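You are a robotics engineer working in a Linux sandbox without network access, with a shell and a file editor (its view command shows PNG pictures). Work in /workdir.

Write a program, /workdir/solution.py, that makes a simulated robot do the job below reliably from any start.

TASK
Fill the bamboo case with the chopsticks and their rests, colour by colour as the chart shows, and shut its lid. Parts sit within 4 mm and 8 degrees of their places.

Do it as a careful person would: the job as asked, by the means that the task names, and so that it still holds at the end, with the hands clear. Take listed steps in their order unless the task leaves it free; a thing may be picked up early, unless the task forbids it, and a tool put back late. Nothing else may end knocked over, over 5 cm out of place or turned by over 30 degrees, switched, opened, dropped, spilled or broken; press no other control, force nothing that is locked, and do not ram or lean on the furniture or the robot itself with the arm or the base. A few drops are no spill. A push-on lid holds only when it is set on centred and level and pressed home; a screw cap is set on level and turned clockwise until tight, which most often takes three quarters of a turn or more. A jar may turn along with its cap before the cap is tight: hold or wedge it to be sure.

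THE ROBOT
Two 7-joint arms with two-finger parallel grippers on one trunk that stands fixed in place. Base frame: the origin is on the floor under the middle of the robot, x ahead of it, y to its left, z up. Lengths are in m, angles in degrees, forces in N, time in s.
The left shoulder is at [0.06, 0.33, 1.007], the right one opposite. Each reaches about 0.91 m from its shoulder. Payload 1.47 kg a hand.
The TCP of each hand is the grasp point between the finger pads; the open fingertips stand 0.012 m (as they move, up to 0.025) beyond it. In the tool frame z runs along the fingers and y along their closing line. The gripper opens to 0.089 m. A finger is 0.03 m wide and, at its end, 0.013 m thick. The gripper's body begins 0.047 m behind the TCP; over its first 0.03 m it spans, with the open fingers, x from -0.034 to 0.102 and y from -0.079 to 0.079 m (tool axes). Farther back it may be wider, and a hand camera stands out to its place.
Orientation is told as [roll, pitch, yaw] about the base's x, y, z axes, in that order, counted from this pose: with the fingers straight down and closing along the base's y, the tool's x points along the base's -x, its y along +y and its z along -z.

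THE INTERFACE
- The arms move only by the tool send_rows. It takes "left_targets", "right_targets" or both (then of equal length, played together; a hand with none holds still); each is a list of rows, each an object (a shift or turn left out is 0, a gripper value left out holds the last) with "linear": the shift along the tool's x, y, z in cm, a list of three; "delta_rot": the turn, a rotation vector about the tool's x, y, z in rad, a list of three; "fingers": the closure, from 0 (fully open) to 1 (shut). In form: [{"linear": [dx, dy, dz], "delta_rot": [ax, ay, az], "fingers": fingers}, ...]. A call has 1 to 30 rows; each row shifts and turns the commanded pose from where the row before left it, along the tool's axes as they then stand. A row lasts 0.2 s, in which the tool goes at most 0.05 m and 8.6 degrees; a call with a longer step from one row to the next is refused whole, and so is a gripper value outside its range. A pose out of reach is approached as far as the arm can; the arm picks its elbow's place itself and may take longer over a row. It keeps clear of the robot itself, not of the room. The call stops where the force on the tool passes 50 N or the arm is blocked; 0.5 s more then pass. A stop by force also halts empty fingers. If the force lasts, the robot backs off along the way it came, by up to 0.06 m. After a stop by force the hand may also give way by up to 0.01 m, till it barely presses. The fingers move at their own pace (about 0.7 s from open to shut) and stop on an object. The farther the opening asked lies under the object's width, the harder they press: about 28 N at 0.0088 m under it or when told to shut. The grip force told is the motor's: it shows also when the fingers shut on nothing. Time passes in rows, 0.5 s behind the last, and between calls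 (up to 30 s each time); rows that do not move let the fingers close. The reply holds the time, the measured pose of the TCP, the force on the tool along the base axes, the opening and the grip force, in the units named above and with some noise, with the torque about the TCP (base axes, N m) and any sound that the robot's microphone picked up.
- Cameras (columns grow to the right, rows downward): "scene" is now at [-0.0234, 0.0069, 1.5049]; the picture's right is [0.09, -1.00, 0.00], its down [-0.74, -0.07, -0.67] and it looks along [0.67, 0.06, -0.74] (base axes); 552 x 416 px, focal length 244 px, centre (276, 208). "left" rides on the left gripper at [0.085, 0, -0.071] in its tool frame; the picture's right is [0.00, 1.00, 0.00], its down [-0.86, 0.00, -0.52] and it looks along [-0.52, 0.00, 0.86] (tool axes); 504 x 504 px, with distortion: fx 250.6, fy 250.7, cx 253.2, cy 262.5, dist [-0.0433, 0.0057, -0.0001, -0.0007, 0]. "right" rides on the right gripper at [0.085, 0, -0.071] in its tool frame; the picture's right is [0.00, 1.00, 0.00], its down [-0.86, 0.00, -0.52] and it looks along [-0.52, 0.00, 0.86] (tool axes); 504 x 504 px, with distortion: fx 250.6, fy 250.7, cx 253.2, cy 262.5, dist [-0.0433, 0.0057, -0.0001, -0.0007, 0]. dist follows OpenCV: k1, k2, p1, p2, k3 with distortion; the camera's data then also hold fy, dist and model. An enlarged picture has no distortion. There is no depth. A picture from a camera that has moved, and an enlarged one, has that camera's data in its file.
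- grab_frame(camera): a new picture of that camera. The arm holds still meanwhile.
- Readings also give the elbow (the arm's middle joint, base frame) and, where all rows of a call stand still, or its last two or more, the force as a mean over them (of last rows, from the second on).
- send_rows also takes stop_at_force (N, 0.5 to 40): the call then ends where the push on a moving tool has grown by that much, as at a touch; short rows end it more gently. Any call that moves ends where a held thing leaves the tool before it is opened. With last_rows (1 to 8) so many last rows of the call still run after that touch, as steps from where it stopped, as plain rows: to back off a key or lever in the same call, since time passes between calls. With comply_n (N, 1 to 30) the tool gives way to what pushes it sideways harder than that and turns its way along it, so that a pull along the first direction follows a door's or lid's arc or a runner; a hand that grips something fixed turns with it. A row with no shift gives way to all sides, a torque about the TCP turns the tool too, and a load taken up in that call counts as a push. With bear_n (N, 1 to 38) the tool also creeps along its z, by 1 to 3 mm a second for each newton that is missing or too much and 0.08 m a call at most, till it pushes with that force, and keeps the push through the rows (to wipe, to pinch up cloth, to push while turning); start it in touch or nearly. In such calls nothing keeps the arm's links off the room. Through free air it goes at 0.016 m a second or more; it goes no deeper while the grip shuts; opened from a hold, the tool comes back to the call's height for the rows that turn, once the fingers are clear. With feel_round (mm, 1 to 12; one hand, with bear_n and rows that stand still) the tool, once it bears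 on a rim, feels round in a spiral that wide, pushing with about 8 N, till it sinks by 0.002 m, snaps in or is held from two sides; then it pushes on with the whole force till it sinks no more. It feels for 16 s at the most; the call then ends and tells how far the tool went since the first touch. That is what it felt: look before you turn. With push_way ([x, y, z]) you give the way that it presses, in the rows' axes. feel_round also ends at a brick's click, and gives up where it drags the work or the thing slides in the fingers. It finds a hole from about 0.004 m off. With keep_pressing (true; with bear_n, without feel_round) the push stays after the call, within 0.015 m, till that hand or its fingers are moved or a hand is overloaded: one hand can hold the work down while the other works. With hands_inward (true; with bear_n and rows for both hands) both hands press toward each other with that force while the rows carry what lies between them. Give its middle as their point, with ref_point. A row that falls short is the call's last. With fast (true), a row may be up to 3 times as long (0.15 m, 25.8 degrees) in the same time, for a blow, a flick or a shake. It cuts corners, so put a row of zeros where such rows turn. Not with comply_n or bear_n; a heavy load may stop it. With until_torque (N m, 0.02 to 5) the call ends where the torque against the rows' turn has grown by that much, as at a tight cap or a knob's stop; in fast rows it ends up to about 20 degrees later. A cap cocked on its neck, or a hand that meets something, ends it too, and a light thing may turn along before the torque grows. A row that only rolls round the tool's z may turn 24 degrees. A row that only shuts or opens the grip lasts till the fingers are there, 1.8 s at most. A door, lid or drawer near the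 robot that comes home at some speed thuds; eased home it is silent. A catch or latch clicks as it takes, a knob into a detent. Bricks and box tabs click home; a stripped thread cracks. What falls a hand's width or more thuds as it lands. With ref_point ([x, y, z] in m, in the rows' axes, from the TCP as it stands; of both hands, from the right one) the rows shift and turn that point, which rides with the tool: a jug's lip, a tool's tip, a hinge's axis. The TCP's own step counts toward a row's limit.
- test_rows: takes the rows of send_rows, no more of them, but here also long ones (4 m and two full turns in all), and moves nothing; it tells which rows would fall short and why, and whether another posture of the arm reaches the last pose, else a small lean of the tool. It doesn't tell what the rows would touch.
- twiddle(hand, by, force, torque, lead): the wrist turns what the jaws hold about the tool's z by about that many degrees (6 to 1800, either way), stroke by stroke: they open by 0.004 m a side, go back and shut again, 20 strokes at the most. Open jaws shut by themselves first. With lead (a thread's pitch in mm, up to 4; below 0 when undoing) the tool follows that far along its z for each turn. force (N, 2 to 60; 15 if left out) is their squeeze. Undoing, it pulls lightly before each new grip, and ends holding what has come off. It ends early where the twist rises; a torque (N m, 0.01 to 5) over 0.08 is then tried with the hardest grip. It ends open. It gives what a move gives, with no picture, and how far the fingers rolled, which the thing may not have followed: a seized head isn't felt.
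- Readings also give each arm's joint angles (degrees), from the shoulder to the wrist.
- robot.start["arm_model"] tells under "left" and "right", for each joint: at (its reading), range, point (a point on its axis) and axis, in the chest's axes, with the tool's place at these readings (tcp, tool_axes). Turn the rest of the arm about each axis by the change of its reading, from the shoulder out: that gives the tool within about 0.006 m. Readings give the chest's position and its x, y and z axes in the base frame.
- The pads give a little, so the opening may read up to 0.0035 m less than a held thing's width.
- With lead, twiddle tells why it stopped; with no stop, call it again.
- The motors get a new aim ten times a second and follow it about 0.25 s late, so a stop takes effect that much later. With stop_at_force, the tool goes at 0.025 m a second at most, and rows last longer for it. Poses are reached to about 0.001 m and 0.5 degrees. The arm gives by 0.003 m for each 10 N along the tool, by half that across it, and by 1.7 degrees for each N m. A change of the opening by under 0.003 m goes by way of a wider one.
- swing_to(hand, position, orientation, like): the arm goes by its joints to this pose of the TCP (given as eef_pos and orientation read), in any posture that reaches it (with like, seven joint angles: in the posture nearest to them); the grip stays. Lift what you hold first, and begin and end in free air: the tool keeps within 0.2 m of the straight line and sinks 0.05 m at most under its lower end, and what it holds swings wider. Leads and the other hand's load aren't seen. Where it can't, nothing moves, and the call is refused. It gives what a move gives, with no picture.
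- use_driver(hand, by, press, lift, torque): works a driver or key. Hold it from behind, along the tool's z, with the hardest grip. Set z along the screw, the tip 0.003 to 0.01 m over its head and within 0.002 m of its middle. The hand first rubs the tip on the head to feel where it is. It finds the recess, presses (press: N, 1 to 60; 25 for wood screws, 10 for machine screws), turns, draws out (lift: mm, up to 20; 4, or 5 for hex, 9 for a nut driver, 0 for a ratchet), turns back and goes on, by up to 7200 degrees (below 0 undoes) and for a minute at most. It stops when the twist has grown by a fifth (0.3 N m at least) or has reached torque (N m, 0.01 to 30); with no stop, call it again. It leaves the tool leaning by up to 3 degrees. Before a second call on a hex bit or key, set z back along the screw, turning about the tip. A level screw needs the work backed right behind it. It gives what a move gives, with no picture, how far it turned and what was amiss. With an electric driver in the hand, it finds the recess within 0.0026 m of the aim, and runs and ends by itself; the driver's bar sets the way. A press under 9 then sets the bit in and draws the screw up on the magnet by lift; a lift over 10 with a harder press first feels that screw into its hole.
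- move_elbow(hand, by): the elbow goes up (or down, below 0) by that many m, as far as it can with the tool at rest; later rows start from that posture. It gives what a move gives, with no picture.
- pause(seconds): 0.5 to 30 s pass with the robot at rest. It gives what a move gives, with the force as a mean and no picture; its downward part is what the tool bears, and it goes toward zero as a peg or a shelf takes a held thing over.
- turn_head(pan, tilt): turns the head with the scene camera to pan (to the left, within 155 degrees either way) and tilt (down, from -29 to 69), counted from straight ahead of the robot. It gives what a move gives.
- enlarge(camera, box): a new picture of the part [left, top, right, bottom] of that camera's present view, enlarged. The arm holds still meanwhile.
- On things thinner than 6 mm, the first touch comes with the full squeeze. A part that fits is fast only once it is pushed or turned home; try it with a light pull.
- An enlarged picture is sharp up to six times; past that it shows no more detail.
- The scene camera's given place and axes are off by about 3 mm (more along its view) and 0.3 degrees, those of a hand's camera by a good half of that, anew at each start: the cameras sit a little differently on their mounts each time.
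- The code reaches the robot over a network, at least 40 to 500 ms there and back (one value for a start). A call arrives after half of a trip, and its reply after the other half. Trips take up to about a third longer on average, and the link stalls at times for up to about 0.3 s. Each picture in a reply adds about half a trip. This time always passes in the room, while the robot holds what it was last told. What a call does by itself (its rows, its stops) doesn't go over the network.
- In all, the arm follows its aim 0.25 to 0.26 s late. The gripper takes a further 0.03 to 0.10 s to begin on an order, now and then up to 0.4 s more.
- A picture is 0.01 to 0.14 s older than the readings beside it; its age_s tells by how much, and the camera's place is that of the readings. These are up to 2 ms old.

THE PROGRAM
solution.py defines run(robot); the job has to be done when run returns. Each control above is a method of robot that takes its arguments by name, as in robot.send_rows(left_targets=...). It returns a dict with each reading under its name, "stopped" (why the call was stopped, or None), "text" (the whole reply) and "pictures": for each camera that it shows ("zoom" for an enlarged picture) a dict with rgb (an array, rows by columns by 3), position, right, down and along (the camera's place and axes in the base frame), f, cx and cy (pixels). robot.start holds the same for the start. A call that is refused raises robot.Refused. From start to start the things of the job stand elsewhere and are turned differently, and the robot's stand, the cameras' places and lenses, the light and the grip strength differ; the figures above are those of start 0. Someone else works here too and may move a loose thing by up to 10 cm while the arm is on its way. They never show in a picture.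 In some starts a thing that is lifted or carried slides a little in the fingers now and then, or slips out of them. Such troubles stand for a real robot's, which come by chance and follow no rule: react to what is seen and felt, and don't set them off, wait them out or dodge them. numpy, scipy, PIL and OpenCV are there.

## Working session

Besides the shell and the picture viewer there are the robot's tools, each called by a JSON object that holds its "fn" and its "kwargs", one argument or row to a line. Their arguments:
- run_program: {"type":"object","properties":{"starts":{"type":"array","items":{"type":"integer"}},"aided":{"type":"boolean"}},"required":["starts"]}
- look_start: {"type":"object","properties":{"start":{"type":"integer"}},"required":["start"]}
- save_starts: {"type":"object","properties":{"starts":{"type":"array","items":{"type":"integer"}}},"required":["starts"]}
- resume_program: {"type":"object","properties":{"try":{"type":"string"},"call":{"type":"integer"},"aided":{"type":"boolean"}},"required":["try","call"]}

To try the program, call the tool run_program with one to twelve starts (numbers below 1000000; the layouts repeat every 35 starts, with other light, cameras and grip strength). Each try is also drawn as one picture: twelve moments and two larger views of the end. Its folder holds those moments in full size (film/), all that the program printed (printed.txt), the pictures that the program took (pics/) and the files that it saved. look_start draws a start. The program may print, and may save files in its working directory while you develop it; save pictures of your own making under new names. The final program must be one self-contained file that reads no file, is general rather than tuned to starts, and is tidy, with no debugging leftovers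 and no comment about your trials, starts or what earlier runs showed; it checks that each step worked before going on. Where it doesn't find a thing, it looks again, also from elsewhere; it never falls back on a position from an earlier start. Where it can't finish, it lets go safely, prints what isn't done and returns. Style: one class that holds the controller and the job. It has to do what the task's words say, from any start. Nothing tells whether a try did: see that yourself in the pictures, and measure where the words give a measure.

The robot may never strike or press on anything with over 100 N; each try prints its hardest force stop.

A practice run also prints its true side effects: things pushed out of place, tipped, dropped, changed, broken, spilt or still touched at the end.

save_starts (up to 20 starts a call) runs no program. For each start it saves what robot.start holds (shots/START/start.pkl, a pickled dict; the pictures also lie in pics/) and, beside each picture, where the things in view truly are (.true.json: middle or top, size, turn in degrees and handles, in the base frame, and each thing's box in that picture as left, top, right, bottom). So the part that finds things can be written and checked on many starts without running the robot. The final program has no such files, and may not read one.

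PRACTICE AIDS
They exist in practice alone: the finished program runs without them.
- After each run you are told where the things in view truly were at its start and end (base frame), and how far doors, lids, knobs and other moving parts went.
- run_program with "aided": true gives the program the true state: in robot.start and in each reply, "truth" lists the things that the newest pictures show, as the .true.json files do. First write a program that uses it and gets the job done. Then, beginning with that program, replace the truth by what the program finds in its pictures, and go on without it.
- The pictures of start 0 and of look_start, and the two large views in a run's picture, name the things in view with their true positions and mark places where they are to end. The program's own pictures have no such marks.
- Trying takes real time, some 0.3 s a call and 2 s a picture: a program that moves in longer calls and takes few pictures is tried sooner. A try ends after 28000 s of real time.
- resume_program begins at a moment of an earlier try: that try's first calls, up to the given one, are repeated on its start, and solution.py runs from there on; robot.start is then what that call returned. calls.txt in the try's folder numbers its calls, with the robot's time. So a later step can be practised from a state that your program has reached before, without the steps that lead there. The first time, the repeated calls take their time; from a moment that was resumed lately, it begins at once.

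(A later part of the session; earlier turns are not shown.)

```bash
cd /workdir && cat src/d_act.py
```

```text
    # ------------------------------------------------------------------ taking and putting down

    def examine(self, hand, part, poses, opening=None):
        """Looks at the part from the poses and notes how it lies. Tells whether it is where it was thought to be."""
        p, R = part.pose
        pictures = [self.snap(hand) for pose in poses if pose is not None and self.travel(hand, pose, opening)][::-1]
        if not pictures:
            return False
        if self.in_case(p) and not self.track_case(pictures[::-1]):
            self.regain_case()
            return False
        result = self.fit_part(part, pictures, part.pose, (0.007,) + FINE)
        if result.share < 0.75:
            result = max(result, self.best_stance(part, pictures, part.pose), key=lambda result: result.share)
        newest = self.match(pictures[:1], partial(self.part_outline, part), result.pose)
        log('    examine', part.colour, part.kind, '%.2f %.2f' % (result.share, newest), part.roll, np.round(1000 * (result.pose[0] - p) @ R, 1), np.round(np.degrees(rotvec(R.T @ result.pose[1])), 1), self.err(part, result.pose))
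        if result.share > 0.55 and newest > 0.3:
            part.pose = result.pose
            part.shaken &= part.kind == "rest" or result.share < 0.75
        elif not any(self.spot_part(part, some, p, 0.15, 0.65) for some in (pictures, pictures[:1])):
            part.mirages.append((p, R))
            return False
        return np.linalg.norm(part.pose[0] - p) < 0.006 and abs(part.pose[1][:, 0] @ R[:, 0]) > 0.99

    def aside(self, hand, part, hover, opening):
        """A pose beside the hover from which the part is well seen at another angle."""
        (p, R), balls = hover, self.obstacles()
        back = -0.04 if part.kind == "chopstick" and part.pose[1][:, 0] @ R[:, 0] < 0 else 0.0
        sides = sorted((-1, 1), key=lambda side: -side * R[2, 1])
        shifts = [(x, side * y, z) for y, z in ((0.06, -0.025), (0.04, -0.04), (0.06, 0.0))
                  for x in (back, 0.0) for side in sides]
        for x, y, z in shifts + [(-0.05, 0, -0.03), (0.04, 0, -0.04), (0, 0, -0.06)]:
            pose = p + R @ [x, y, z], R
            if self.clearance(hand, pose, opening, balls) > 0.008:
                return pose
        return None

    def holds(self, hand):
        return self.opening(hand) > 0.002

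    def take(self, plan):
        """Looks closely at the part, grips it and lifts it. Tells whether the hand holds it."""
        part, hand, grip, opening = plan.part, plan.hand, plan.grip, plan.pick.opening
        hover = self.backed(self.hand_pose(part.pose, grip, plan.pick.roll), 0.05)
        part.failures[hand, grip.name] += 1
        facing = part.pose[1][:, 0]
        if is_askew(part):
            self.travel(hand, hover, opening)
        elif not self.examine(hand, part, [self.aside(hand, part, hover, opening), hover], opening):
            return False
        if part.pose[1][:, 0] @ facing < 0 or np.linalg.norm(self.aim[hand][0] - hover[0]) > 0.01:
            return False
        pose = self.hand_pose(part.pose, grip, plan.pick.roll)
        pose = self.backed(pose, 0.0, max(0.0, 0.0003 - self.headroom(pose, grip.width)))
        short = self.creep(hand, pose, -pose[1][:, 2], touch=5)
        width = self.set_fingers(hand, 0.0) if short < (0.007 if part.kind == "chopstick" else 0.004) else 0.0
        log('    gripped %.4f of %.4f' % (width, grip.width), self.reading[hand + '_contact_force'])
        if abs(width - grip.width) < 0.0035 + 0.1 * grip.width and self.holds(hand):
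            p, R = self.pose(hand)
            S = R.T @ part.pose[1] @ turn("x", plan.pick.roll)
            if grip.name != "ends":
                S = cv2.Rodrigues(np.cross(S[:, 0], unit(S[:, 0] * [1, 0, 1])))[0] @ S
            part.in_hand = R.T @ (part.pose[0] - p) * [1, 0, 1], S
            plan.origin, self.held[hand], part.shaken = self.aim[hand], part, True
            lifted = self.backed(self.aim[hand], 0.0, 0.012)
            self.move(hand, [lifted, self.backed(lifted, 0.02), self.backed(lifted, 0.04)], step=0.007)
            log('    lifted', self.opening(hand), self.reading[hand + '_contact_force'])
            if self.holds(hand):
                self.note_vacancy(part)
                return True
        self.let_go(hand, opening)
        return False

    def note_vacancy(self, part):
        if not self.in_case(part.pose[0]):
            if part.kind == "rest":
                self.vacated.append(part.pose[0])
            elif self.is_racked(part):
                self.racked.append(part.pose)

    def is_racked(self, part):
        p, R = part.pose
        return part.kind == "chopstick" and abs(p[2] - self.table - STICK_Z) < 0.004 and abs(R[2, 0]) < 0.02

    def let_go(self, hand, opening):
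        self.held[hand] = None
        self.set_fingers(hand, opening)
        self.move(hand, [self.backed(self.aim[hand], 0.05)], step=0.012)

    def carried(self, hand):
        """The pose of the part in this hand."""
        (p, R), (q, S) = self.pose(hand), self.held[hand].in_hand
        return p + R @ q, R @ S

    def lower_stick(self, hand, goal, height):
        """Dips the butt under the rim and draws it to the end wall, so that the point clears the divider."""
        (p, R), along = goal, self.case[1][:, 0]
        dipped = p + (self.table + STICK_DIP - height) * UP
        self.creep(hand, (dipped - 0.0015 * along, R), UP, touch=8, stages=(0.01,))
        self.move(hand, [(dipped + 0.0017 * along, R), (p + 0.0008 * along, R)], step=0.002, touch=8)
        log('    lowered', np.round(1000 * (self.pose(hand)[0] - p) @ self.case[1], 1), self.reading[hand + '_contact_force'], bool(self.reading['stopped']))

    def lower_rest(self, hand, goal):
        """Feels round for the pocket. A rest that has slid in the fingers is in it where it goes clearly deepest."""
        def feel(offset):
            if shorts:
                self.glide(hand, 0.006 * UP)
            return self.creep(hand, (goal[0] + self.case[1] @ offset, goal[1]), UP, touch=3, stages=(0.012,))

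        shorts = []
        for offset in POCKET_TRIES:
            shorts.append(feel(offset))
            if shorts[-1] < 0.002 or not self.holds(hand):
                return
            if np.ptp(shorts) > 0.003:
                break
        best = np.flatnonzero(np.array(shorts) < min(shorts) + 0.001)[0]
        if best < len(shorts) - 1:
            feel(POCKET_TRIES[best])

    def put(self, plan):
        """Carries the part to its seat and lets it go there. Tells whether it came so far."""
        part, hand, drop = plan.part, plan.hand, plan.drop
        in_case, origin, toppled = self.in_case(drop.pose[0]), part.pose, bool(part.roll) or is_askew(part)
        anchor = self.to_case(drop.pose[0]), self.case[1].T @ drop.pose[1]

        def goal(rise=0.0):
            p, R = (self.from_case(anchor[0]), self.case[1] @ anchor[1]) if in_case else drop.pose
            R = R @ turn("x", drop.roll) @ part.in_hand[1].T
            return p - R @ part.in_hand[0] + rise * UP, R

        case_stands = True
        for _ in range(4):
            if not self.travel(hand, goal(0.03)) or not self.holds(hand):
                break
            part.pose = self.carried(hand)
            if not in_case:
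                self.creep(hand, goal(), UP, touch=3, stages=(0.012,))
                break
            case_stands = self.track_case([self.snap(hand)]) or self.track_case([self.snap(hand)], FINE, 0.003)
            if not case_stands:
                break
            if np.linalg.norm(goal(0.03)[0] - self.aim[hand][0]) < 0.008:
                self.move(hand, [goal(0.022)], step=0.01)
                if part.kind == "chopstick":
                    self.lower_stick(hand, goal(), drop.pose[0][2])
                else:
                    self.lower_rest(hand, goal())
                break
        arrived = np.linalg.norm(self.pose(hand)[0] - goal()[0]) < 0.015
        if arrived:
            p, R = self.carried(hand)
            part.pose = np.r_[p[:2], (plan.seat or origin)[0][2]], level_axes(R[:, 0])
            part.shaken = toppled or not self.holds(hand)
            self.let_go(hand, plan.grip.width + 0.0035)
        elif self.holds(hand):
            part.pose = origin
            self.put_back(plan)
        else:
            log('    SLIPPED')
            part.pose = self.held[hand] = None
            self.set_fingers(hand, plan.pick.opening)
        if not case_stands:
            self.regain_case()
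        return arrived

    def put_back(self, plan):
        """Sets a part that can't be delivered down where it was taken."""
        hand, pose = plan.hand, plan.origin
        log('    PUT BACK')
        if self.travel(hand, self.backed(pose, 0.04, 0.012)):
            self.move(hand, [self.backed(pose, 0.0, 0.012), self.backed(pose, 0.0, 0.001)], step=0.01, touch=3)
            self.let_go(hand, plan.pick.opening)
        else:
            self.set_down(hand)

    def set_down(self, hand):
        """Lowers what the hand holds till it touches, and lets it go."""
        part = self.held[hand]
        if self.holds(hand):
            self.glide(hand, (self.table - self.carried(hand)[0][2]) * UP, touch=3)
        part.pose = None
        self.let_go(hand, self.opening(hand) + 0.006)

    def slide_case(self, shift):
        """Takes the case by its front wall and draws it over the table."""
        balls = self.obstacles()
        on_wall = abs(self.to_case(balls[:, :3])[:, 1] + HALF_V - WALL / 2) < 0.004
        balls = balls[~(on_wall & (balls[:, 2] < self.table + RIM))]
        for u, pitch, side, hand in product((0.0, 0.03, 0.06), (0, -20, 20), (0, 180), HANDS):
            R = self.case[1] @ turn("y", pitch) @ turn("z", side) @ FINGERS_DOWN
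            pose = self.from_case([u, WALL / 2 - HALF_V, RIM - 0.007]) - fingertip(WALL) * R[:, 2], R
            arms = [self.posture(hand, station) for station in (pose, (pose[0] + shift, R))]
            easy = None not in arms and max(arm.strain for arm in arms) < 0.5
            if easy and self.clearance(hand, pose, 0.014, balls) > 0.001:
                if not self.travel(hand, self.backed(pose, 0.05), opening=0.014):
                    continue
                if self.creep(hand, pose, -R[:, 2], touch=5) < 0.003 and self.set_fingers(hand, 0.0) > 0.002:
                    start = self.pose(hand)[0]
                    self.glide(hand, shift, step=0.004, touch=25)
                    log('    slid', np.round(1000 * (self.pose(hand)[0] - start), 1), self.reading[hand + '_contact_force'])
                    self.place_case((self.case[0] + (self.pose(hand)[0] - start) * [1, 1, 0], self.case[1]))
                self.let_go(hand, 0.014)
                self.regain_case()
                return
```

```bash
cd /workdir && cat src/e_lid.py src/f_see.py
```

```text
    # ------------------------------------------------------------------ the lid

    def straddle(self, way, degrees, slant, skew, reach):
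        """The hand's pose and opening with a side edge of the lid loosely between its fingers."""
        origin = self.from_case(self.lid_point(way.side * HALF_U, way.radius, LID_THICK / 2, degrees))
        inward, radial, normal = (self.case[1] @ v for v in (
            [-way.side, 0, 0], turn("x", -degrees) @ [0, -1, 0], turn("x", -degrees) @ UP))
        c, s = np.cos(np.radians(slant)), np.sin(np.radians(slant))
        # The opening changes by whole notches: a small change goes by way of a wider opening, and the lid would fall.
        opening = NOTCH * np.ceil((LID_THICK + 0.0075 + reach * abs(s) / c) / c / NOTCH)
        y, ahead = s * inward + c * normal, c * inward - s * normal
        z = np.cos(np.radians(skew)) * ahead - np.sin(np.radians(skew)) * radial
        x = np.cross(y, z)
        corner = origin + (reach + opening / 2 * abs(s)) * inward - reach * s / c / 2 * normal
        p = corner - fingertip(opening) * z - 0.0155 * np.tanh(20 * x @ ahead) * x
        return (p, np.stack([way.facing * x, way.facing * y, z], 1)), opening

    def lid_stations(self, way):
        """Lid angle, hand pose and opening, from the open lid to just short of shut."""
        stations = []
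        last = np.degrees((0.003 + LID_REACH / np.cos(np.radians(WEDGE)) / np.sin(np.radians(WEDGE))) / way.radius)
        for degrees in np.linspace(self.lid_angle, last, 30):
            t = np.clip((LID_OPEN - degrees) / 95, 0, 1)
            slant, skew = way.slant + t * (WEDGE - way.slant), way.skew + t * (way.last_skew - way.skew)
            stations.append((degrees, *self.straddle(way, degrees, slant, skew, LID_REACH)))
        return stations

    def lid_ways(self):
        balls = self.obstacles(lid=False)
        ways = []
        for hand, side, facing, radius, slant, skew, last_skew in product(
                HANDS, (-1, 1), (-1, 1), (0.18, 0.14), (0, -25, -40, -55), (0, 25, 50), (0, -30, 30)):
            way = Record(hand=hand, side=side, facing=facing, radius=radius,
                         slant=slant, skew=skew, last_skew=last_skew)
            first = self.straddle(way, self.lid_angle, slant, skew, LID_REACH)[0]
            if self.posture(hand, first) is None:
                continue
            stations = self.lid_stations(way)[::-3]
            arms = [self.posture(hand, pose) for _, pose, _ in stations]
            arms.append(self.posture(hand, self.backed(first, 0.04)))
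            if None not in arms:
                way.cost = (max(arm.strain for arm in arms) + (slant / 50) ** 2 + (skew / 60) ** 2
                            + (last_skew / 40) ** 2 + (0.18 - radius) / 0.06)
                ways.append(way)
        for way in sorted(ways, key=lambda way: way.cost):
            stations = self.lid_stations(way)
            if all(self.clearance(way.hand, pose, opening, balls) > 0.001 for _, pose, opening in stations):
                _, poses, openings = zip(*stations)
                approach = self.route(way.hand, self.aim[way.hand], self.backed(poses[0], 0.045), openings[0])
                if approach and self.in_reach(way.hand, approach + [*poses, self.backed(poses[-1], 0.06)]):
                    yield way, stations

    def lower_lid(self, way, stations):
        """Leads the lid down between the fingers, then draws the lower finger from under it."""
        hand, (_, first, opening) = way.hand, stations[0]
        log('lid', way)
        if not self.travel(hand, self.backed(first, 0.045), opening):
            return
        log('  lid view', self.probe(hand))
        free = self.move(hand, [first], step=0.01, touch=4)
        log('  in', self.reading['stopped'], self.reading[hand + '_contact_force'])
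        for notch, stretch in groupby(stations[1:], key=lambda station: station[2]):
            poses = [pose for _, pose, _ in stretch]
            free = free and self.move(hand, poses, step=0.01, opening=None if notch == opening else notch, touch=10)
            opening = notch
            log('  arc', len(poses), np.round(1000 * (self.pose(hand)[0] - poses[-1][0]), 1), self.reading['stopped'], self.reading[hand + '_contact_force'], self.opening(hand))
        if free:
            out = self.case[1] @ [way.side * np.sin(np.radians(WEDGE)), 0, -np.cos(np.radians(WEDGE))]
            end = self.aim[hand][0] + 0.014 * out
            for _ in range(4):
                done = self.glide(hand, (end - self.aim[hand][0]) @ out * out, step=0.0005, touch=3)
                log('  out', done, self.reading[hand + '_contact_force'])
                if done:
                    break
                self.move(hand, [self.backed(self.aim[hand], 0.001)])
        self.move(hand, [self.backed(self.aim[hand], 0.06)], step=0.01)
        self.lid_angle = 0.0 if free else self.lid_angle

    def sees_lid_shut(self):
        """Whether the scene camera shows the lid lying on the rim. The case may have given way a little."""
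        for hand in HANDS:
            self.park(hand)
        scene = [self.overview()]
        pose = self.fit(scene, self.lid_outline, self.lid_pose(0.0), (0.01, 0.01, 0, 0.05, 0, 0.05), COARSE[1:] + FINE)
        log('  shut?', '%.2f' % self.match(scene, self.lid_outline, pose), np.round(1000 * self.to_case(pose[0]), 1), np.round(np.degrees(rotvec(self.case[1].T @ pose[1])), 1))
        slope = angle_between(pose[1], level_axes(pose[1][:, 0]))
        return self.match(scene, self.lid_outline, pose) > 0.65 and slope < LID_SHUT

    def shut_lid(self):
        for attempt in range(4):
            for hand in HANDS:
                self.park(hand)
            choice = next(islice(self.lid_ways(), attempt, None), None) if self.lid_angle > 20 else None
            if choice is None:
                break
            self.lower_lid(*choice)
            if self.sees_lid_shut():
                return
            self.lid_angle = LID_OPEN
            self.regain_case()
        if self.lid_angle > LID_SHUT:
            raise RuntimeError("the lid won't shut")

    # ------------------------------------------------------------------ pictures

    def picture(self, camera, data):
        """A picture with its camera's data and, for each pixel, how like wood and each colour it is."""
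        rgb = cv2.GaussianBlur(np.asarray(data["rgb"], np.float32), (0, 0), 0.6)
        r, g, b = np.moveaxis(np.log(rgb + 6), 2, 0)
        grey = (2 - (abs(r - g - 0.03) + abs(g - b - 0.03)) / 0.22).clip(0, 1)
        wood = np.where(rgb[..., 0] > 240, np.maximum(r - b, 1.5 * (g - b)), r - b)      # in a glare the red is cut off
        like = {"wood": wood,
                "shaft": 2 * g - b - 0.5 * r,
                "black": 0.6 * grey * ((np.median(g[::4, ::4]) - g).clip(0) + (r - b + 0.1).clip(0, 0.2)),
                "red": (r - g - 0.6 * abs(g - b) - 0.15).clip(0),
                "yellow": (g - b - 1.2 * abs(r - g) - 0.17).clip(0),
                "green": 1.5 * (g - np.maximum(r, b) - 0.02).clip(0),
                "blue": 1.5 * (b - np.maximum(r, g) - 0.13).clip(0)}
        return Record(camera=camera, rgb=rgb, like=like, light=0.12 * (r + g + b),
                      eye=np.array(data["position"], float),
                      axes=np.array([data["right"], data["down"], data["along"]], float).T,
                      focal=np.array([data["f"], data.get("fy", data["f"])]), centre=np.array([data["cx"], data["cy"]]),
                      lens=data.get("dist", [0] * 5),
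                      hand=(self.pose(camera), self.opening(camera)) if camera in HANDS else None)

    def snap(self, camera):
        return self.picture(camera, self.robot.grab_frame(camera=camera)["pictures"][camera])

    def panorama(self, points=None):
        """The scene camera's picture, three times enlarged and made sharp round the points."""
        whole = self.robot.grab_frame(camera="scene")["pictures"]["scene"]
        size = np.array(np.shape(whole["rgb"])[1::-1])
        canvas = cv2.resize(np.float32(whole["rgb"]), None, fx=3, fy=3, interpolation=cv2.INTER_CUBIC)
        if points is not None:
            pixels, tile = self.project(self.picture("scene", whole), points), size // 3
            low, high = np.clip(pixels.min(0), 0, size - tile), np.clip(pixels.max(0) - tile, 0, size - tile)
            counts = np.ceil(np.maximum(high - low, 0) / (tile - 4)).astype(int) + 1
            starts = [np.linspace(a, b, n) if n > 1 else [(a + b) / 2] for a, b, n in zip(low, high, counts)]
            for corner in product(*starts):
                box = [int(v) for v in (*corner, *(corner + tile))]
                zoom = self.robot.enlarge(camera="scene", box=box)["pictures"]["zoom"]
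                scale = 3 * whole["f"] / zoom["f"]
                shift = [3 * whole[c] - scale * (zoom[c] - 0.5) - 0.5 for c in ("cx", "cy")]
                warp = np.column_stack([scale * np.eye(2), shift])
                left, top, right, bottom = 3 * np.array(box) + [2, 2, -2, -2]
                sharp = cv2.warpAffine(np.float32(zoom["rgb"]), warp, (right, bottom), flags=cv2.INTER_CUBIC,
                                       borderMode=cv2.BORDER_REPLICATE)[top:, left:]
                region = canvas[top:bottom, left:right]
                region[:] = sharp * np.median((region + 1) / (sharp.clip(0) + 1))
        lens = {key: 3 * whole[key] for key in ("f", "cx", "cy")}
        return self.picture("scene", {**whole, **lens, "rgb": canvas.clip(0, 255)})

    def station(self, picture):
        """The camera's place and axes, put right by what is known of its mount."""
        mount = self.mounts[picture.camera]
        return picture.eye + picture.axes @ mount[:3], picture.axes @ cv2.Rodrigues(mount[3:])[0]

    def project(self, picture, points):
        eye, axes = self.station(picture)
        local = (np.asarray(points, float) - eye) @ axes
        x, y = np.moveaxis(local[..., :2] / np.maximum(local[..., 2:], 0.01), -1, 0).clip(-2, 2)
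        k1, k2, p1, p2, k3 = picture.lens
        r2 = x * x + y * y
        gain = 1 + r2 * (k1 + r2 * (k2 + r2 * k3)) + 2 * (p1 * y + p2 * x)
        return picture.centre + picture.focal * np.stack([x * gain + p2 * r2, y * gain + p1 * r2], -1)

    @staticmethod
    def sample(image, pixels):
        at = np.float32(pixels - 0.5)
        return cv2.remap(image, at[..., 0], at[..., 1], cv2.INTER_LINEAR, borderMode=cv2.BORDER_REPLICATE)

    def in_sight(self, picture, points):
        """Which points lie in the picture, hidden neither by the case and its lid nor by the camera's own hand."""
        eye = self.station(picture)[0]
        pixels = self.project(picture, points)
        seen = ((pixels > 6) & (pixels < np.array(picture.rgb.shape[1::-1]) - 6)).all(1)
        seen &= np.linalg.norm(points - eye, axis=1) < 0.0025 * picture.focal[0]
        solids = [(self.case, CASE_BOXES), (self.lid_pose(self.lid_angle), LID_BARS)]
        if picture.hand:
            pose, opening = picture.hand
            tip, pad = fingertip(opening), opening / 2 + 0.0007
            boxes = [[-0.036, 0.036, -0.07, 0.07, -0.1, -0.045]]
            for side in (-1, 1):
                boxes.append([-0.017, 0.017, *sorted((side * pad, side * (pad + 0.015))), tip - 0.06, tip + 0.001])
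                boxes.append([-0.02, 0.02, *sorted((side * (pad + 0.004), side * (pad + 0.05))), -0.05, tip - 0.03])
            solids.append((pose, np.array(boxes)))
        for (p, R), boxes in solids:
            seen &= ~crosses((points - p) @ R, (eye - p) @ R, boxes)
        return seen

    # ------------------------------------------------------------------ outlines
    # An outline is a list of (points, tangents, outward directions, colour inside, half width) in the
    # thing's axes, as seen from an eye that is given in those axes. An edge has no width, a thin shaft has.

    def case_outline(self, eye):
        """The edges between the case's wood and its lining or the table, save where a part hides them."""
        balls = np.vstack([np.zeros((0, 4))] + [self.part_balls(part)[::2] for part in self.parts if part.pose])
        screens = self.to_case(balls[:, :3]) - eye
        u, v, bar = HALF_U - WALL, HALF_V - WALL, 0.003
        ends = [DIVIDER_U + bar, RAILS_U[0] - bar, RAILS_U[0] + bar, RAILS_U[1] - bar, RAILS_U[1] + bar, u]
        rings = [(-HALF_U, HALF_U, -HALF_V, HALF_V, 1, 0.0, (RIM, RIM, None, RIM))]
        rings += [(ends[i], ends[i + 1], -v, v, -1, FLOOR, (RIM, right, RIM, left))
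                  for i, left, right in ((0, DIVIDER_TOP, None), (2, None, None), (4, None, RIM))]
        rings += [(POCKET_U - POCKET_HALF[0], POCKET_U + POCKET_HALF[0], row - POCKET_HALF[1], row + POCKET_HALF[1],
                   -1, FLOOR, (POCKET_TOP,) * 4) for row in ROW_PITCH * np.arange(-2, 3)]
        outline = []
        for u0, u1, v0, v1, sense, foot, tops in rings:
            corners = np.array([(u0, v0, 0), (u1, v0, 0), (u1, v1, 0), (u0, v1, 0)])
            for a, b, top in zip(corners, np.roll(corners, -1, 0), tops):
                along = unit(b - a)
                outward = sense * np.cross(along, UP)
                height = foot if (eye - a) @ outward > 0 else top
                if height is not None:
                    points = line(a + 0.005 * along, b - 0.005 * along, 0.01) + height * UP
                    beside = (screens ** 2).sum(1) - (unit(points - eye) @ screens.T) ** 2
                    outline.append((points[(beside > (balls[:, 3] + 0.003) ** 2).all(1)], along, outward, "wood", 0.0))
        return outline

    @staticmethod
    def lid_outline(eye):
        """From within: the three free edges. From without: those edges of the frame's face that look away."""
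        outline, without = [], eye[2] > 0
        for inset, sense in ((0.0, 1), (LID_FRAME, -1))[:1 + without]:
            u, near, far = HALF_U - inset, -inset, inset - LID_LENGTH
            corners = np.array([(-u, near, 0), (-u, far, 0), (u, far, 0), (u, near, 0), (-u, near, 0)])
            for a, b in zip(corners, corners[1:4 + without]):
                outward = sense * np.cross(unit(b - a), UP)
                faces = (eye - a) @ outward > 0
                if not (faces and without):
                    points = line(a + 0.1 * (b - a), b - 0.1 * (b - a), 0.012) + LID_THICK * (faces or without) * UP
                    outline.append((points, b - a, outward, "wood", 0.0))
        return outline

    @staticmethod
    def rest_outline(colour, roll):
        """The border of the face that looks up: the glaze mirrors too much on the others."""
        a, half, h = REST_HALF - 0.0002
        t = np.linspace(-1, 1, 13)
        rims = [np.column_stack(np.broadcast_arrays(a * t, y, z)) @ turn("x", roll).T
                for y in (-half, half) for z in (-h, h - SADDLE * (1 - t * t))]
        near, far = sorted(sorted(rims, key=lambda rim: -rim[0, 2])[:2], key=lambda rim: rim[0, 1])
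        x, y, _ = np.eye(3)
        outline = [(rim[1:-1], rim[2:] - rim[:-2], side * y, colour, 0.0) for rim, side in ((near, -1), (far, 1))]
        return outline + [(np.linspace(near[i], far[i], 8)[1:-1], y, end * x, colour, 0.0)
                          for i, end in ((0, -1), (-1, 1))]

    def part_outline(self, part, eye):
        if part.kind == "rest":
            return self.rest_outline(part.colour, part.roll)
        x = np.array([1.0, 0.0, 0.0])
        toward = unit(eye * [0, 1, 1])
        across = np.cross(x, toward)
        shaft = line((0.004 - STICK_HALF) * x, (BAND_START - 0.004) * x, 0.005)
        band = line((BAND_START + 0.004) * x, (STICK_HALF - 0.004) * x, 0.005)
        spread = np.linspace(-0.3, 0.3, 3)[:, None] * across
        butt = STICK_HALF * x + BUTT_RADIUS * (spread + np.sign(STICK_HALF - eye[0]) * 0.8 * toward)
        outline = [(band + side * BUTT_RADIUS * across, x, side * across, part.colour, 0.0) for side in (-1, 1)]
        outline += [(shaft, x, across, "wood", stick_radius(shaft[:, :1])), (butt, across, x, part.colour, 0.0),
                    (BAND_START * x + BUTT_RADIUS * (spread + toward), across, -x, part.colour, 0.0)]
        point_stands_out = part.pose and not self.in_case(part.pose[0])
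        return outline + [(POINT_RADIUS * spread - STICK_HALF * x, across, -x, "wood", 0.0)] * bool(point_stands_out)

    # ------------------------------------------------------------------ fitting outlines to pictures

    def edges(self, picture, outline, pose, radius):
        """Seeks the picture's edges within the radius of the outline. Gives the points of the outline that
        are in sight, their image's gradient across the edge, and how many pixels off the edge lies (or nan)."""
        p, R = pose
        eye = self.station(picture)[0]
        pieces = outline((eye - p) @ R)
        local, tangents, outward, half = (np.vstack([np.broadcast_to(piece[i], piece[0].shape) for piece in pieces])
                                          for i in (0, 1, 2, 4))
        colours = np.array([piece[3] for piece in pieces for _ in piece[0]])
        points = p + local @ R.T
        seen = self.in_sight(picture, points + 0.0015 * unit(eye - points))
        points, tangents, outward, colours = points[seen], tangents[seen] @ R.T, outward[seen] @ R.T, colours[seen]
        if not seen.any():
            return Record(points=points, colours=colours, gradient=points, miss=np.zeros(0))
        pixels = self.project(picture, points)
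        motion = (self.project(picture, points[:, None] + 1e-4 * np.eye(3)) - pixels[:, None]) / 1e-4
        along = unit(np.einsum("nk,nkj->nj", tangents, motion))
        normal = along[:, ::-1] * [1, -1]
        normal *= np.sign(np.einsum("nk,nkj,nj->n", outward, motion, normal))[:, None]
        gradient = np.einsum("nkj,nj->nk", motion, normal)
        steps = np.linspace(-1, 1, 41)
        scale = np.linalg.norm(gradient, axis=1, keepdims=True)
        offsets, half = np.maximum(radius * scale, 2.0) * steps, half[seen, :1] * scale

        def drop(image, span, shift=0.0):
            return sum(sign * self.sample(image, pixels[:, None] + side * along[:, None]
                                          + (offsets + shift - sign * span)[..., None] * normal[:, None])
                       for sign in (-1, 1) for side in (-1, 0, 1)) / 3

        gate = sum(drop(picture.like[colour], 2.0) * (colours == colour)[:, None] for colour in set(colours))
        gate = np.maximum(gate, drop(picture.light, 2.0) * (colours != "wood")[:, None])
        strength = np.linalg.norm(drop(picture.rgb, 0.8), axis=2) * np.clip((gate - 0.02) / 0.12, 0, 1)
        strength *= np.clip(gate, 0.05, 1) ** (1 if radius > 0.002 else 0)
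        if half.any():
            ridges = [drop(picture.like[key], 1.5, half) - drop(picture.like[key], 1.5, -half)
                      for key in ("wood", "shaft")]
            ridge = np.max(ridges, 0).clip(0) / 2
            gate = np.where(half > 0, ridge, gate)
            strength = np.where(half > 0, 100 * ridge ** 2 + ridge * 10, strength)
        best = (np.sqrt(strength) * np.exp(-0.5 * steps ** 2)).argmax(1)[:, None]
        peak, at = (np.take_along_axis(values, best, 1) for values in (strength, offsets))
        weights = np.maximum(strength - 0.6 * peak, 0) * (abs(offsets - at) < 1.5) + 1e-9
        found = (np.take_along_axis(gate, best, 1) > 0.06) & (peak > 0.5) & (abs(steps[best]) < 1)
        miss = np.where(found[:, 0], (weights * offsets).sum(1) / weights.sum(1), np.nan)
        return Record(points=points, colours=colours, gradient=gradient, miss=miss)

    def fit(self, pictures, outline, pose, leeway, radii, calibrate=False):
        """Moves the pose, within its leeway (m and rad, own axes), till the outline lies on the pictures' edges.
        Each of the radii is a round that seeks the edges so far off. To calibrate, the mounts move too."""
        cameras = sorted(self.mounts) if calibrate else []
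        leeway = np.r_[leeway, [v for camera in cameras for v in MOUNT_LEEWAY]] + 1e-7
        total = np.r_[np.zeros(6), [v for camera in cameras for v in self.mounts[camera]]]
        for radius in radii:
            p, R = pose
            rows, misses, scales = [], [], []
            for picture in pictures:
                edges = self.edges(picture, outline, pose, radius)
                points, gradient, miss = edges.points, edges.gradient, edges.miss
                eye, axes = self.station(picture)
                row = [gradient @ R, np.cross(points - p, gradient) @ R]
                for camera in cameras:
                    row += [-(camera == picture.camera) * v @ axes
                            for v in (gradient, np.cross(points - eye, gradient))]
                found = ~np.isnan(miss)
                rows.append(np.hstack(row)[found])
                misses.append(miss[found])
                scales.append(np.maximum(0.3 * radius * np.linalg.norm(gradient[found], axis=1), 0.5))
            J, miss, scale = np.vstack(rows) * leeway, np.concatenate(misses), np.concatenate(scales)
            step = np.zeros(len(leeway))
            for widen in (3, 2, 1, 1, 1):
                weight = 1 / ((widen * scale) ** 2 + (miss - J @ step) ** 2)
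                step = np.linalg.solve((J.T * weight) @ J + np.eye(len(step)), J.T @ (weight * miss) - total / leeway)
            step *= leeway
            total += step
            pose = p + R @ step[:3], R @ cv2.Rodrigues(step[3:6])[0]
            self.mounts.update(zip(cameras, total[6:].reshape(-1, 6).copy()))
        return pose

    def match(self, pictures, outline, pose, doubt=0.0):
        """The share of the outline that the pictures bear out, for the colour that fares worst.
        Where little of it is in sight, the share leans toward the doubt."""
        found = [self.edges(picture, outline, pose, 0.0015) for picture in pictures]
        good = np.concatenate([abs(edges.miss) < np.maximum(0.001 * np.linalg.norm(edges.gradient, axis=1), 1.0)
                               for edges in found])
        colours = {piece[3] for piece in outline(UP)}
        groups = [np.concatenate([edges.colours == colour for edges in found]) for colour in colours]
        return min((good[group].sum() + doubt * max(16 - group.sum(), 0)) / max(group.sum(), 16) for group in groups)

    def snugness(self, picture, outline, pose):
        """A finer measure than the match: how closely the picture's edges follow the outline where it fits best."""
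        pose = self.fit([picture], outline, pose, (0.01, 0.01, 0, 0, 0, 0.3), FINE)
        edges = self.edges(picture, outline, pose, 0.002)
        misses = edges.miss / np.linalg.norm(edges.gradient, axis=1)
        return np.nansum(1 / (1 + (misses / 0.0004) ** 2)) / max(len(misses), 16)

    def lid_pose(self, degrees):
        """The lid's axes: x along the hinge, y from the free edge to the hinge, z out of its outer face."""
        return self.from_case([0, HINGE_V, HINGE_Z]), self.case[1] @ turn("x", -degrees)
```

```bash
cd /workdir && cat src/g_find.py; cat t_ord2.py
```

```text
    # ------------------------------------------------------------------ finding things

    def scan(self, picture, pattern, low, high, height, cell, degrees, count):
        """The level poses within an area, best first, at which the picture as seen from above shows the pattern."""
        pad = int(np.abs([strokes for _, *some in pattern for strokes in some]).max() * 1.25 * MM / cell) + 1
        xs, ys = (np.arange(a - pad * cell, b + pad * cell, cell) for a, b in zip(low, high))
        pixels = self.project(picture, np.stack(np.broadcast_arrays(xs[:, None], ys, height), -1))
        views = {colour: cv2.GaussianBlur(self.sample(picture.like[colour], pixels), (0, 0), 0.7)
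                 for colour, *_ in pattern}
        xs, ys, pixels = xs[pad:-pad], ys[pad:-pad], pixels[pad:-pad, pad:-pad]

        def mean(colour, stroke, yaw):
            points = line(stroke[:2], stroke[2:], 8 * cell / MM) * MM @ turn("z", yaw)[:2, :2].T
            cells = pad + np.round(points / cell).astype(int)
            return sum(views[colour][i:i + len(xs), k:k + len(ys)] for i, k in cells) / len(cells)

        best, yaws = np.zeros((2, len(xs), len(ys)), np.float32)
        for yaw in range(0, 360, degrees):
            score = 1.0
            for colour, stroke, *flanks in pattern:
                beside = reduce(np.maximum, (mean(colour, flank, yaw) for flank in flanks))
                score = score * (mean(colour, stroke, yaw) - beside).clip(0.02, 0.8)
            yaws[score > best] = yaw
            best = np.maximum(best, score)
        best = best ** (1 / len(pattern)) * ((pixels > 0) & (pixels < picture.rgb.shape[1::-1])).all(2)
        peaks = np.argwhere((best == cv2.dilate(best, np.ones((7, 7)))) & (best > 0.04))
        return [(best[i, k], (np.array([xs[i], ys[k], height]), turn("z", yaws[i, k])))
                for i, k in sorted(peaks, key=lambda peak: -best[tuple(peak)])[:count]]

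    def spot_case(self, picture):
        """Seeks the case anywhere ahead, at any table height while that isn't known. Tells whether it was found."""
        heights = [self.table] if self.table else np.arange(0.6, 0.92, 0.04)
        pattern = CASE_PATTERN + [(slot.colour, *((a, slot.v / MM, b, slot.v / MM) for a, b in PACKED_SPANS[slot.kind]))
                                  for slot in self.slots if slot.part]
        peaks = [peak for height in heights
                 for peak in self.scan(picture, pattern, (0.2, -0.7), (1.0, 0.7), height + RIM, 0.006, 4, 3)]
        guesses = [(p - RIM * UP, R @ turn("z", flip))
                   for _, (p, R) in sorted(peaks, key=lambda peak: -peak[0])[:4] for flip in (0, 180)]
        if self.home is not None:
            guesses = [self.case] + [guess for guess in guesses if angle_between(guess[1], self.case[1]) < 60]
        leeway = (0.03, 0.03, 0 if self.table else 0.03, 0, 0, 0.1)
        best = 0.45, self.case
        for guess in guesses:
            self.place_case(guess)
            for radii in (COARSE, FINE):
                self.place_case(self.fit([picture], self.case_outline, self.case, leeway, radii))
            share = self.match([picture], self.case_outline, self.case)
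            best = (share, self.case) if share > best[0] else best
        self.place_case(best[1])
        return best[0] > 0.45

    def track_case(self, pictures, radii=FINE[1:], leeway=0.0003):
        """Trims the case's pose. Tells whether the pictures, the last above all, agree with it."""
        pose = self.fit(pictures, self.case_outline, self.case, (leeway, leeway, 0, 0, 0, 5 * leeway), radii)
        log('    case', np.round(1000 * self.to_case(pose[0]), 1), '%.2f' % angle_between(pose[1], self.case[1]), '%.2f' % self.match(pictures[-1:], self.case_outline, pose, 1.0))
        if self.match(pictures[-1:], self.case_outline, pose, doubt=1.0) < 0.65:
            return False
        self.place_case(pose)
        return True

    def place_case(self, pose):
        self.case = pose
        for slot in self.slots:
            if slot.part:
                slot.part.pose = self.seat(slot)

    def spot_lid(self, pictures):
        """Notes how far the lid stands open, if the pictures show it. Most often it leans on its stop."""
        shares, before = {}, self.lid_angle
        for self.lid_angle in np.arange(LID_OPEN, -1, -1):
            shares[self.lid_angle] = self.match(pictures, self.lid_outline, self.lid_pose(self.lid_angle))
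            if shares[LID_OPEN] > 0.5:
                break
        best = max(shares, key=shares.get)
        log('    lid', best, '%.2f' % shares[best])
        self.lid_angle = best if shares[best] > 0.35 else before

    def colour_at(self, kind, pictures, pose):
        """The colour that the pictures show where a part of this kind would have its own, or None."""
        p, R = pose
        ends = (BAND_START + 0.005, STICK_HALF - 0.005) if kind == "chopstick" else (-0.018, 0.018)
        xs = np.linspace(*ends, 12)
        points = p + xs[:, None] * R[:, 0] + (0.001 if kind == "chopstick" else 0.006) * UP
        seen = np.concatenate([self.in_sight(picture, points) for picture in pictures])
        samples = {colour: np.concatenate([self.sample(picture.like[colour], self.project(picture, points[None]))[0]
                                           for picture in pictures])
                   for colour in COLOURS}
        likeness = {colour: np.percentile(samples[colour][seen], 70) if seen.any() else 0.0 for colour in COLOURS}
        best = max(COLOURS, key=likeness.get)
        return best if likeness[best] > 0.08 else None

    def stands_out(self, picture, pose):
        """How well a black rest at this pose is set off all round. A shadow or a piece of a bar is not."""
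        p, R = pose
        corners = p + (np.array(list(product((-1, 1), repeat=3))) * (REST_HALF - 0.001 * UP)) @ R.T
        hull = cv2.convexHull(np.float32(self.project(picture, corners)))[:, 0]
        span = max(0.0025 * picture.focal[0] / np.linalg.norm(p - picture.eye), 2.0)
        contrasts = []
        for a, b in zip(hull, np.roll(hull, -1, 0)):
            outward = span * unit((b - a)[::-1] * [1, -1])
            outward *= np.sign(outward @ (a - hull.mean(0)))
            border = line(a, b, span)[None]
            dark, light = (self.sample(image, border - outward) - self.sample(image, border + outward)
                           for image in (picture.like["black"], picture.light))
            contrasts.extend(np.maximum(dark, 0.7 * abs(light))[0, 1:-1])
        return np.percentile(contrasts or [0.0], 15)

    def band_shift(self, part, pictures, pose):
        """How far along the stick's line its coloured band lies from where this pose has it."""
        p, R = pose
        xs = np.arange(-0.05, 0.181, MM)
        points = p + xs[:, None] * R[:, 0] + np.array([-0.0015, 0, 0.0015])[:, None, None] * R[:, 1]
        seen = np.array([self.in_sight(picture, points[1] + 0.004 * UP) for picture in pictures])
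        likeness = np.array([self.sample(picture.like[part.colour], self.project(picture, points)).max(0)
                             for picture in pictures])
        on_band = seen & (xs > BAND_START) & (xs < STICK_HALF)
        level = max(np.percentile(likeness[on_band], 70), 0.08) if on_band.any() else np.inf
        votes = (((likeness / level).clip(0, 1) - 0.45) * seen).sum(0)
        shifts = np.arange(-0.05, 0.051, MM)
        at = xs - shifts[:, None]
        borders = BAND_START - 0.03, BAND_START, STICK_HALF, STICK_HALF + 0.01
        pattern = np.select([at < border for border in borders], [0, -1, 1, -0.5])
        return shifts[(pattern @ votes - 20 * abs(shifts)).argmax()]

    def fit_part(self, part, pictures, pose, radii=FINE):
        """The part's pose near the given one, and the share of its outline that the pictures bear out."""
        outline = partial(self.part_outline, part)
        sights = unit((np.array([picture.eye for picture in pictures]) - pose[0]) @ pose[1] * [0, 1, 1])
        depth = (sights @ sights.T).min() < np.cos(np.radians(12))
        if part.kind == "chopstick":
            leeway = (0.01, 0.01, 0.005 * depth, 0, 0.05 * depth, 0.1)
        else:
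            leeway = (0.01, 0.01, 0.0005, 0, 0, 0.3)
        pose = self.fit(pictures, outline, pose, leeway, radii)
        shift = self.band_shift(part, pictures, pose) if part.kind == "chopstick" else 0.0
        if abs(shift) > 0.0035:
            pose = self.fit(pictures, outline, (pose[0] + shift * pose[1][:, 0], pose[1]), leeway, FINE)
        close = len(pictures) > 1 and all(np.linalg.norm(picture.eye - pose[0]) < 0.25 for picture in pictures)
        if part.kind == "chopstick" and close and not depth:
            sloped = self.fit(pictures, outline, pose, (0.01, 0.01, 0.005, 0, 0.05, 0.1), (0.007,) + FINE)
            gain = self.match(pictures, outline, sloped) - self.match(pictures, outline, pose)
            pose = sloped if abs(sloped[1][2, 0]) > 0.05 and gain > 0.03 else pose
        if part.kind == "rest" and len(pictures) > 2 and self.in_case(pose[0]):
            p, R = self.fit(pictures, outline, pose, (0.01, 0.01, 0.004, 0, 0.15, 0.3), FINE)
            end_is_up = p[2] + REST_HALF[0] * abs(R[2, 0]) > self.table + FLOOR + REST_HALF[2] + 0.003
            pose = (p, R) if end_is_up else pose
        return Record(share=self.match(pictures, outline, pose) * self.credit(part, pictures, pose), pose=pose)

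    def credit(self, part, pictures, pose):
        """How far the colours at this pose speak for the part, from 0 to 1."""
        credit = 1.0 if self.colour_at(part.kind, pictures, pose) == part.colour else 0.4
        if (part.kind, part.colour) == ("rest", "black") and not self.in_case(pose[0]):
            contrasts = [self.stands_out(picture, pose) for picture in pictures if self.shows(picture, part.kind, pose)]
            credit *= np.clip(np.mean(contrasts or [0.0]) / 0.09, 0, 1)
        return credit

    def cover(self, picture, colour, middles, axes):
        """How much of the colour a rest at each of these poses covers in the picture, less what else it covers."""
        sights = np.einsum("nij,ni->nj", axes, unit(picture.eye - middles))
        total = 0.0
        for k in range(3):
            ticks = [np.linspace(-1, 1, n) if i != k else [1.0] for i, n in enumerate((9, 4, 4))]
            face = np.array(list(product(*ticks))) * (REST_HALF - MM)
            points = middles[:, None] + np.sign(sights[:, k, None, None]) * face @ axes.transpose(0, 2, 1)
            likeness = (self.sample(picture.like[colour], self.project(picture, points)) / 0.3).clip(0, 1).mean(1)
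            total += abs(sights[:, k]) * REST_HALF[1] / REST_HALF[k] * (likeness - 0.4)
        return total

    def settle(self, part, pictures, middle):
        """The pose, at any height and turn, at which a rest best covers its colour round the middle."""
        random, count = np.random.default_rng(0), 800
        middles, axes = middle + random.normal(0, 0.006, (count, 3)), Rotation.random(count, 0).as_matrix()
        for scale in 0.8 ** np.arange(12):
            middles = np.resize(middles, (count, 3)) + random.normal(0, 0.005 * scale, (count, 3))
            nudges = Rotation.from_rotvec(random.normal(0, 0.3 * scale, (count, 3))).as_matrix()
            axes = np.resize(axes, (count, 3, 3)) @ nudges
            scores = np.mean([self.cover(picture, part.colour, middles, axes) for picture in pictures], 0)
            best = np.argsort(-scores)[:count // 10]
            middles, axes = middles[best], axes[best]
        pose = middles[0], max((axes[0] @ turn("x", roll) for roll in REST_ROLLS), key=lambda R: R[2, 2])
        return Record(share=(0.55 + scores.max() / 3) * self.credit(part, pictures, pose), pose=pose)

    def best_stance(self, part, pictures, guess):
        """Tries the ways in which a part may lie that the first picture shows at the guess, the usual one first."""
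        def lifted(height, slope=0):
            return eye + (p - eye) * (height - eye[2]) / (p[2] - eye[2]), R @ turn("y", slope)

        eye, p, R = self.station(pictures[0])[0], guess[0], level_axes(guess[1][:, 0])
        if part.kind == "chopstick":
            stances = [lifted(self.table + height) for height in (STICK_Z, BUTT_RADIUS, RIM + 0.002)]
            stances += [lifted(self.table + STICK_Z - BUTT_RADIUS, slope) for slope in (-5, 5)]
            stances += [lifted(self.table + RIM, slope) for slope in (-12, 12) if part.shaken]
        else:
            floors = [self.table + height for height in (FLOOR, STICK_Z + BUTT_RADIUS) if self.in_case(p)]
            stances = [lifted(height + REST_HALF[2]) for height in (self.ground([p])[0], *floors)]
        best = None
        for stance in stances:
            result = self.fit_part(part, pictures, stance, (0.007,) + FINE)
            best = result if best is None or result.share > best.share else best
            decided = best.share > 0.92 if part.shaken else not 0.15 <= best.share <= 0.85
            if decided or len(pictures) == 1:
                return best
        if part.kind == "rest" and part.shaken:
            askew = self.settle(part, pictures, lifted(self.table + RIM - 0.005)[0])
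            middle = askew.pose[0]
            if askew.share > 0.5 and middle[2] > self.ground([middle])[0] + REST_HALF[2] + 0.005:
                return askew
        return best

    def spot_part(self, part, pictures, middle, reach, need):
        """Seeks a part round a place, but neither on the chart nor where another part lies.
        Gives how well it is borne out, or 0."""
        def taken(pose):
            others = [(other.kind, other.pose) for other in self.parts
                      if other is not part and other.pose and (other.colour == part.colour or not part.shaken)]
            return pose[0][0] > self.far_edge or any(self.coincide((part.kind, pose), other) for other in others)

        stick = part.kind == "chopstick"
        pattern = [(colour or part.colour, *strokes) for colour, *strokes in (STICK_PATTERN if stick else REST_PATTERN)]
        area = middle[:2] - reach, middle[:2] + reach, self.table + (STICK_Z if stick else REST_HALF[2])
        best = Record(share=need, pose=None)
        for picture in pictures:
            guesses = (guess for _, guess in self.scan(picture, pattern, *area, 0.002, 2 if stick else 10, 60))
            guesses = (guess for guess in guesses if not taken(guess) and self.shows(picture, part.kind, guess))
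            for guess in islice(guesses, 4):
                others = [other for other in pictures if other is not picture and self.shows(other, part.kind, guess)]
                others.sort(key=lambda other: np.linalg.norm(other.eye - guess[0]))
                result = self.best_stance(part, [picture] + others[:3], guess)
                result.share = result.share if others else min(result.share - 0.1, DOUBTFUL - 0.01)
                result.share -= 0.25 * self.is_mirage(part, result.pose)
                log('      guess', part.colour, part.kind, np.round(result.pose[0], 3), '%.2f' % result.share, len(others))
                best = result if result.share > best.share and not taken(result.pose) else best
                if best.share > 0.75:
                    break
            if best.share > 0.75:
                break
        part.pose = best.pose
        return best.share if best.pose else 0.0

    @staticmethod
    def hallmark(kind, pose):
        """The middle of a part's coloured piece."""
        return pose[0] + (kind == "chopstick") * (BAND_START + STICK_HALF) / 2 * pose[1][:, 0]

    def shows(self, picture, kind, pose):
        return self.in_sight(picture, self.hallmark(kind, pose)[None] + 0.008 * UP)[0]

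    def coincide(self, one, other):
        """Whether the coloured pieces of two parts, each given as its kind and pose, are the same piece."""
        along, across, _ = abs((self.hallmark(*one) - self.hallmark(*other)) @ level_axes(other[1][1][:, 0]))
        if one[0] == other[0] == "chopstick":
            parallel = one[1][1][:, 0] @ other[1][1][:, 0] > 0.998
            return along < (0.2 if parallel else 0.055) and across < 0.007
        return along < 0.025 and across < 0.011

    def is_mirage(self, part, pose):
        """Whether the part was once thought to lie so, to no avail."""
        return any(self.coincide((part.kind, pose), (part.kind, mirage)) for mirage in part.mirages)

    def spot_chart(self, picture):
        """Seeks the chart's column of five swatches. Gives their colours from the hinge on, and the column's place."""
        cell, (x, y, _) = 0.002, self.case[0]
        ys, zs = np.arange(y - 0.6, y + 0.6, cell), self.table + np.arange(0.45, -0.15, -cell)
        wall = np.stack(np.broadcast_arrays(x + 0.35, ys, zs[:, None]), -1)
        pixels = self.project(picture, wall)
        views = {colour: cv2.blur(self.sample(like, pixels), (7, 3)) for colour, like in picture.like.items()}
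        best = 0.06, None
        for pitch, slant in product(np.arange(0.024, 0.052, 0.0015) / cell, np.linspace(-0.3, 0.3, 7)):
            def at(view, rows):
                return np.roll(view, (-round(rows * pitch), -round(rows * pitch * slant)), (0, 1))

            contrasts = np.array([views[c] - np.maximum(at(views[c], -0.5), at(views[c], 0.5)) for c in COLOURS])
            on_wood = np.minimum(at(views["wood"], -0.5), at(views["wood"], 0.5)) > 0.35
            swatches = contrasts.max(0).clip(0, 0.3) * on_wood
            score = np.prod([at(swatches, row) for row in range(-2, 3)], 0) ** 0.2
            spot = np.unravel_index(score.argmax(), score.shape)
            if score[spot] <= best[0]:
                continue
            order = [COLOURS[at(contrasts.argmax(0), row)[spot]] for row in range(-2, 3)]
            if len(set(order)) == len(COLOURS):
                eye = self.station(picture)[0]
                sight = wall[spot] - eye
                best = score[spot], (order, eye + sight * (self.table + CHART_MIDDLE - eye[2]) / sight[2])
        return best
import numpy as np
np.set_printoptions(suppress=True,linewidth=200)
A=np.vstack([np.load(f'ord{i}.npy') for i in (0,1)])
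def sh(g,n,m=16): return (g+np.maximum(m-n,0))/np.maximum(n,m)
stray=(abs(A[:,5])>6)|(abs(A[:,6])>5)|(abs(A[:,8])>4); ok=(abs(A[:,5])<4)&(abs(A[:,6])<3)&(abs(A[:,8])<2.5)&(A[:,7]<2)&(A[:,0]<2070)
for name,k in (('raw',9),('fit',13)):
    w,c=sh(A[:,k],A[:,k+1]),sh(A[:,k+2],A[:,k+3]); m=np.minimum(w,c); allm=sh(A[:,k]+A[:,k+2],A[:,k+1]+A[:,k+3])
    for kind in (0,1):
        K=ok&(A[:,2]==kind); print(name,kind,K.sum(),*[(n,np.percentile(x[K],[0,0.3,1,3,10]).round(2)) for n,x in (('min',m),('wood',w),('all',allm))])
    S=stray&(A[:,2]==0); print(' strays',S.sum(),'min',np.sort(m[S]).round(2)[::2],'wood',np.sort(w[S]).round(2)[::2])
print(A[ok&(m<0.35)][:,[0,1,2,3,4,13,14,15,16]].astype(int)[:30])
```

```bash
cd /workdir && cat t_ord.py ed.py; cat dev_d.py | head -60; ls runs | tail -8
```

```text
from replay import *
rows=[]
runs=sorted(glob.glob('runs/030_*')+glob.glob('runs/034_*'))[int(sys.argv[1])::2]
for d in runs:
    run=d.split('/')[1]; D=frames(run); L=[l for l in open(d+'/log.txt').read().split('\n')]
    seen=0
    for i,(a,b) in enumerate(zip(L,L[1:])):
        if not('      #' in a and b.startswith('    case') and float(b.split()[-1])>0.65): continue
        n=int(a.split('#')[1]); held=[p for p in D[n]['parts'] if p[4] is not None]
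        if not held or not D[n]['file'] or n>170: continue
        j=state(run,n); P=shot(j,run,n); j.case=j.fit([P],j.case_outline,j.case,(3e-4,3e-4,0,0,0,15e-4),FINE[1:])
        for q in j.parts:
            if not q.pose or q.in_hand is not None: continue
            sl=[s for s in j.slots if s.kind==q.kind and np.linalg.norm(j.seat(s)[0]-q.pose[0])<0.0015 and abs(q.pose[0][2]-j.seat(s)[0][2])<1e-6]
            if not sl: continue
            q.pose=j.seat(sl[0]); t=true_pose(run,n,q.kind,q.colour,q.pose[0])
            off=1000*(np.array(t['centre'])-q.pose[0])@q.pose[1] if t else np.full(3,np.nan); dy=(t['yaw']-yaw(q.pose[1])+90)%180-90 if t else np.nan
            o=partial(j.part_outline,q); r=[]
            for pose in (q.pose,j.fit([P],o,q.pose,(0.002,0.001,0,0,0,0.01),FINE[1:])):
                E=j.edges(P,o,pose,0.0015); good=abs(E.miss)<np.maximum(0.001*np.linalg.norm(E.gradient,axis=1),1.0); w=E.colours=='wood'
                r+=[good[w].sum(),w.sum(),good[~w].sum(),(~w).sum()] if len(good) else [0]*4
            rows.append([int(run[-4:]),n,q.kind=='rest',COLOURS.index(q.colour),1000*(sl[0].v-j.to_case(P.hand[0][0])[1]),*off,dy,*r])
np.save(f'ord{sys.argv[1]}.npy',np.array(rows,float))
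def sub(f,a,b):
    f='/workdir/src/'+[x for x in __import__('os').listdir('/workdir/src') if x.startswith(f)][0]
    s=open(f).read(); assert s.count(a)==1,(f,a,s.count(a)); open(f,'w').write(s.replace(a,b))
def cut(f,start,end,new):
    f='/workdir/src/'+[x for x in __import__('os').listdir('/workdir/src') if x.startswith(f)][0]
    s=open(f).read(); assert s.count(start)==1,(f,start); i=s.index(start); k=s.index(end,i+1) if end else len(s)
    open(f,'w').write(s[:i]+new+s[k:])


import time, traceback, pickle
_DUMP = open('dump.pkl', 'wb')
T0 = time.time()
_LOG = open('log.txt', 'w')
def log(*a):
    print(*a, file=_LOG, flush=True)

def sound(r):
    return [l for l in r['text'].split('\n') if 'heard' in l.lower()]

class Dev(CasePacker):
    things = []
    count = 0
    def snap(self, camera):
        r = self.robot.grab_frame(camera=camera)
        t = r.get('truth') or []
        self.things = t['things'] if isinstance(t, dict) else t
        p = self.picture(camera, r["pictures"][camera])
        pickle.dump(dict(n=self.count, camera=camera, eye=p.eye, hand=p.hand, case=self.case, table=self.table, mounts=dict(self.mounts), lid=self.lid_angle,
                         parts=[(q.kind, q.colour, q.pose, q.roll, q.in_hand if self.held.get(camera) is q else None) for q in self.parts], things=self.things), _DUMP); _DUMP.flush()
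        log('      #%d' % self.count); self.count += 1
        return p
    def probe(self, hand):
        P = [self.snap(hand)]
        return 'case %.2f lid %.2f' % (self.match(P, self.case_outline, self.case, 1.0), self.match(P, self.lid_outline, self.lid_pose(self.lid_angle), 1.0))
    def err(self, part, pose):
        name = part.colour + (' chopstick' if part.kind == 'chopstick' else ' chopstick rest')
        c = [t for t in self.things if t['name'] == name]
        if not c: return ''
        t = min(c, key=lambda t: np.linalg.norm(np.array(t['centre']) - pose[0]))
        y = np.degrees(np.arctan2(pose[1][1, 0], pose[1][0, 0]))
        return 'TRUE-est %s yaw %.1f tilt %s z %s' % (np.round(1000 * (np.array(t['centre']) - pose[0]) @ level_axes(pose[1][:, 0]), 1), (t['yaw'] - y + 90) % 180 - 90, t['tilt'], t['foot_top_z'])

def run(robot):
    np.set_printoptions(suppress=True, linewidth=250)
    try:
        Dev(robot).do_job()
    except Exception:
        log(traceback.format_exc())
    log('END %.0f' % (time.time() - T0))
034_start2079
034_start2080
034_start2081
034_start2082
034_start2083
034_start2084
034_start2085
034_start2103
```

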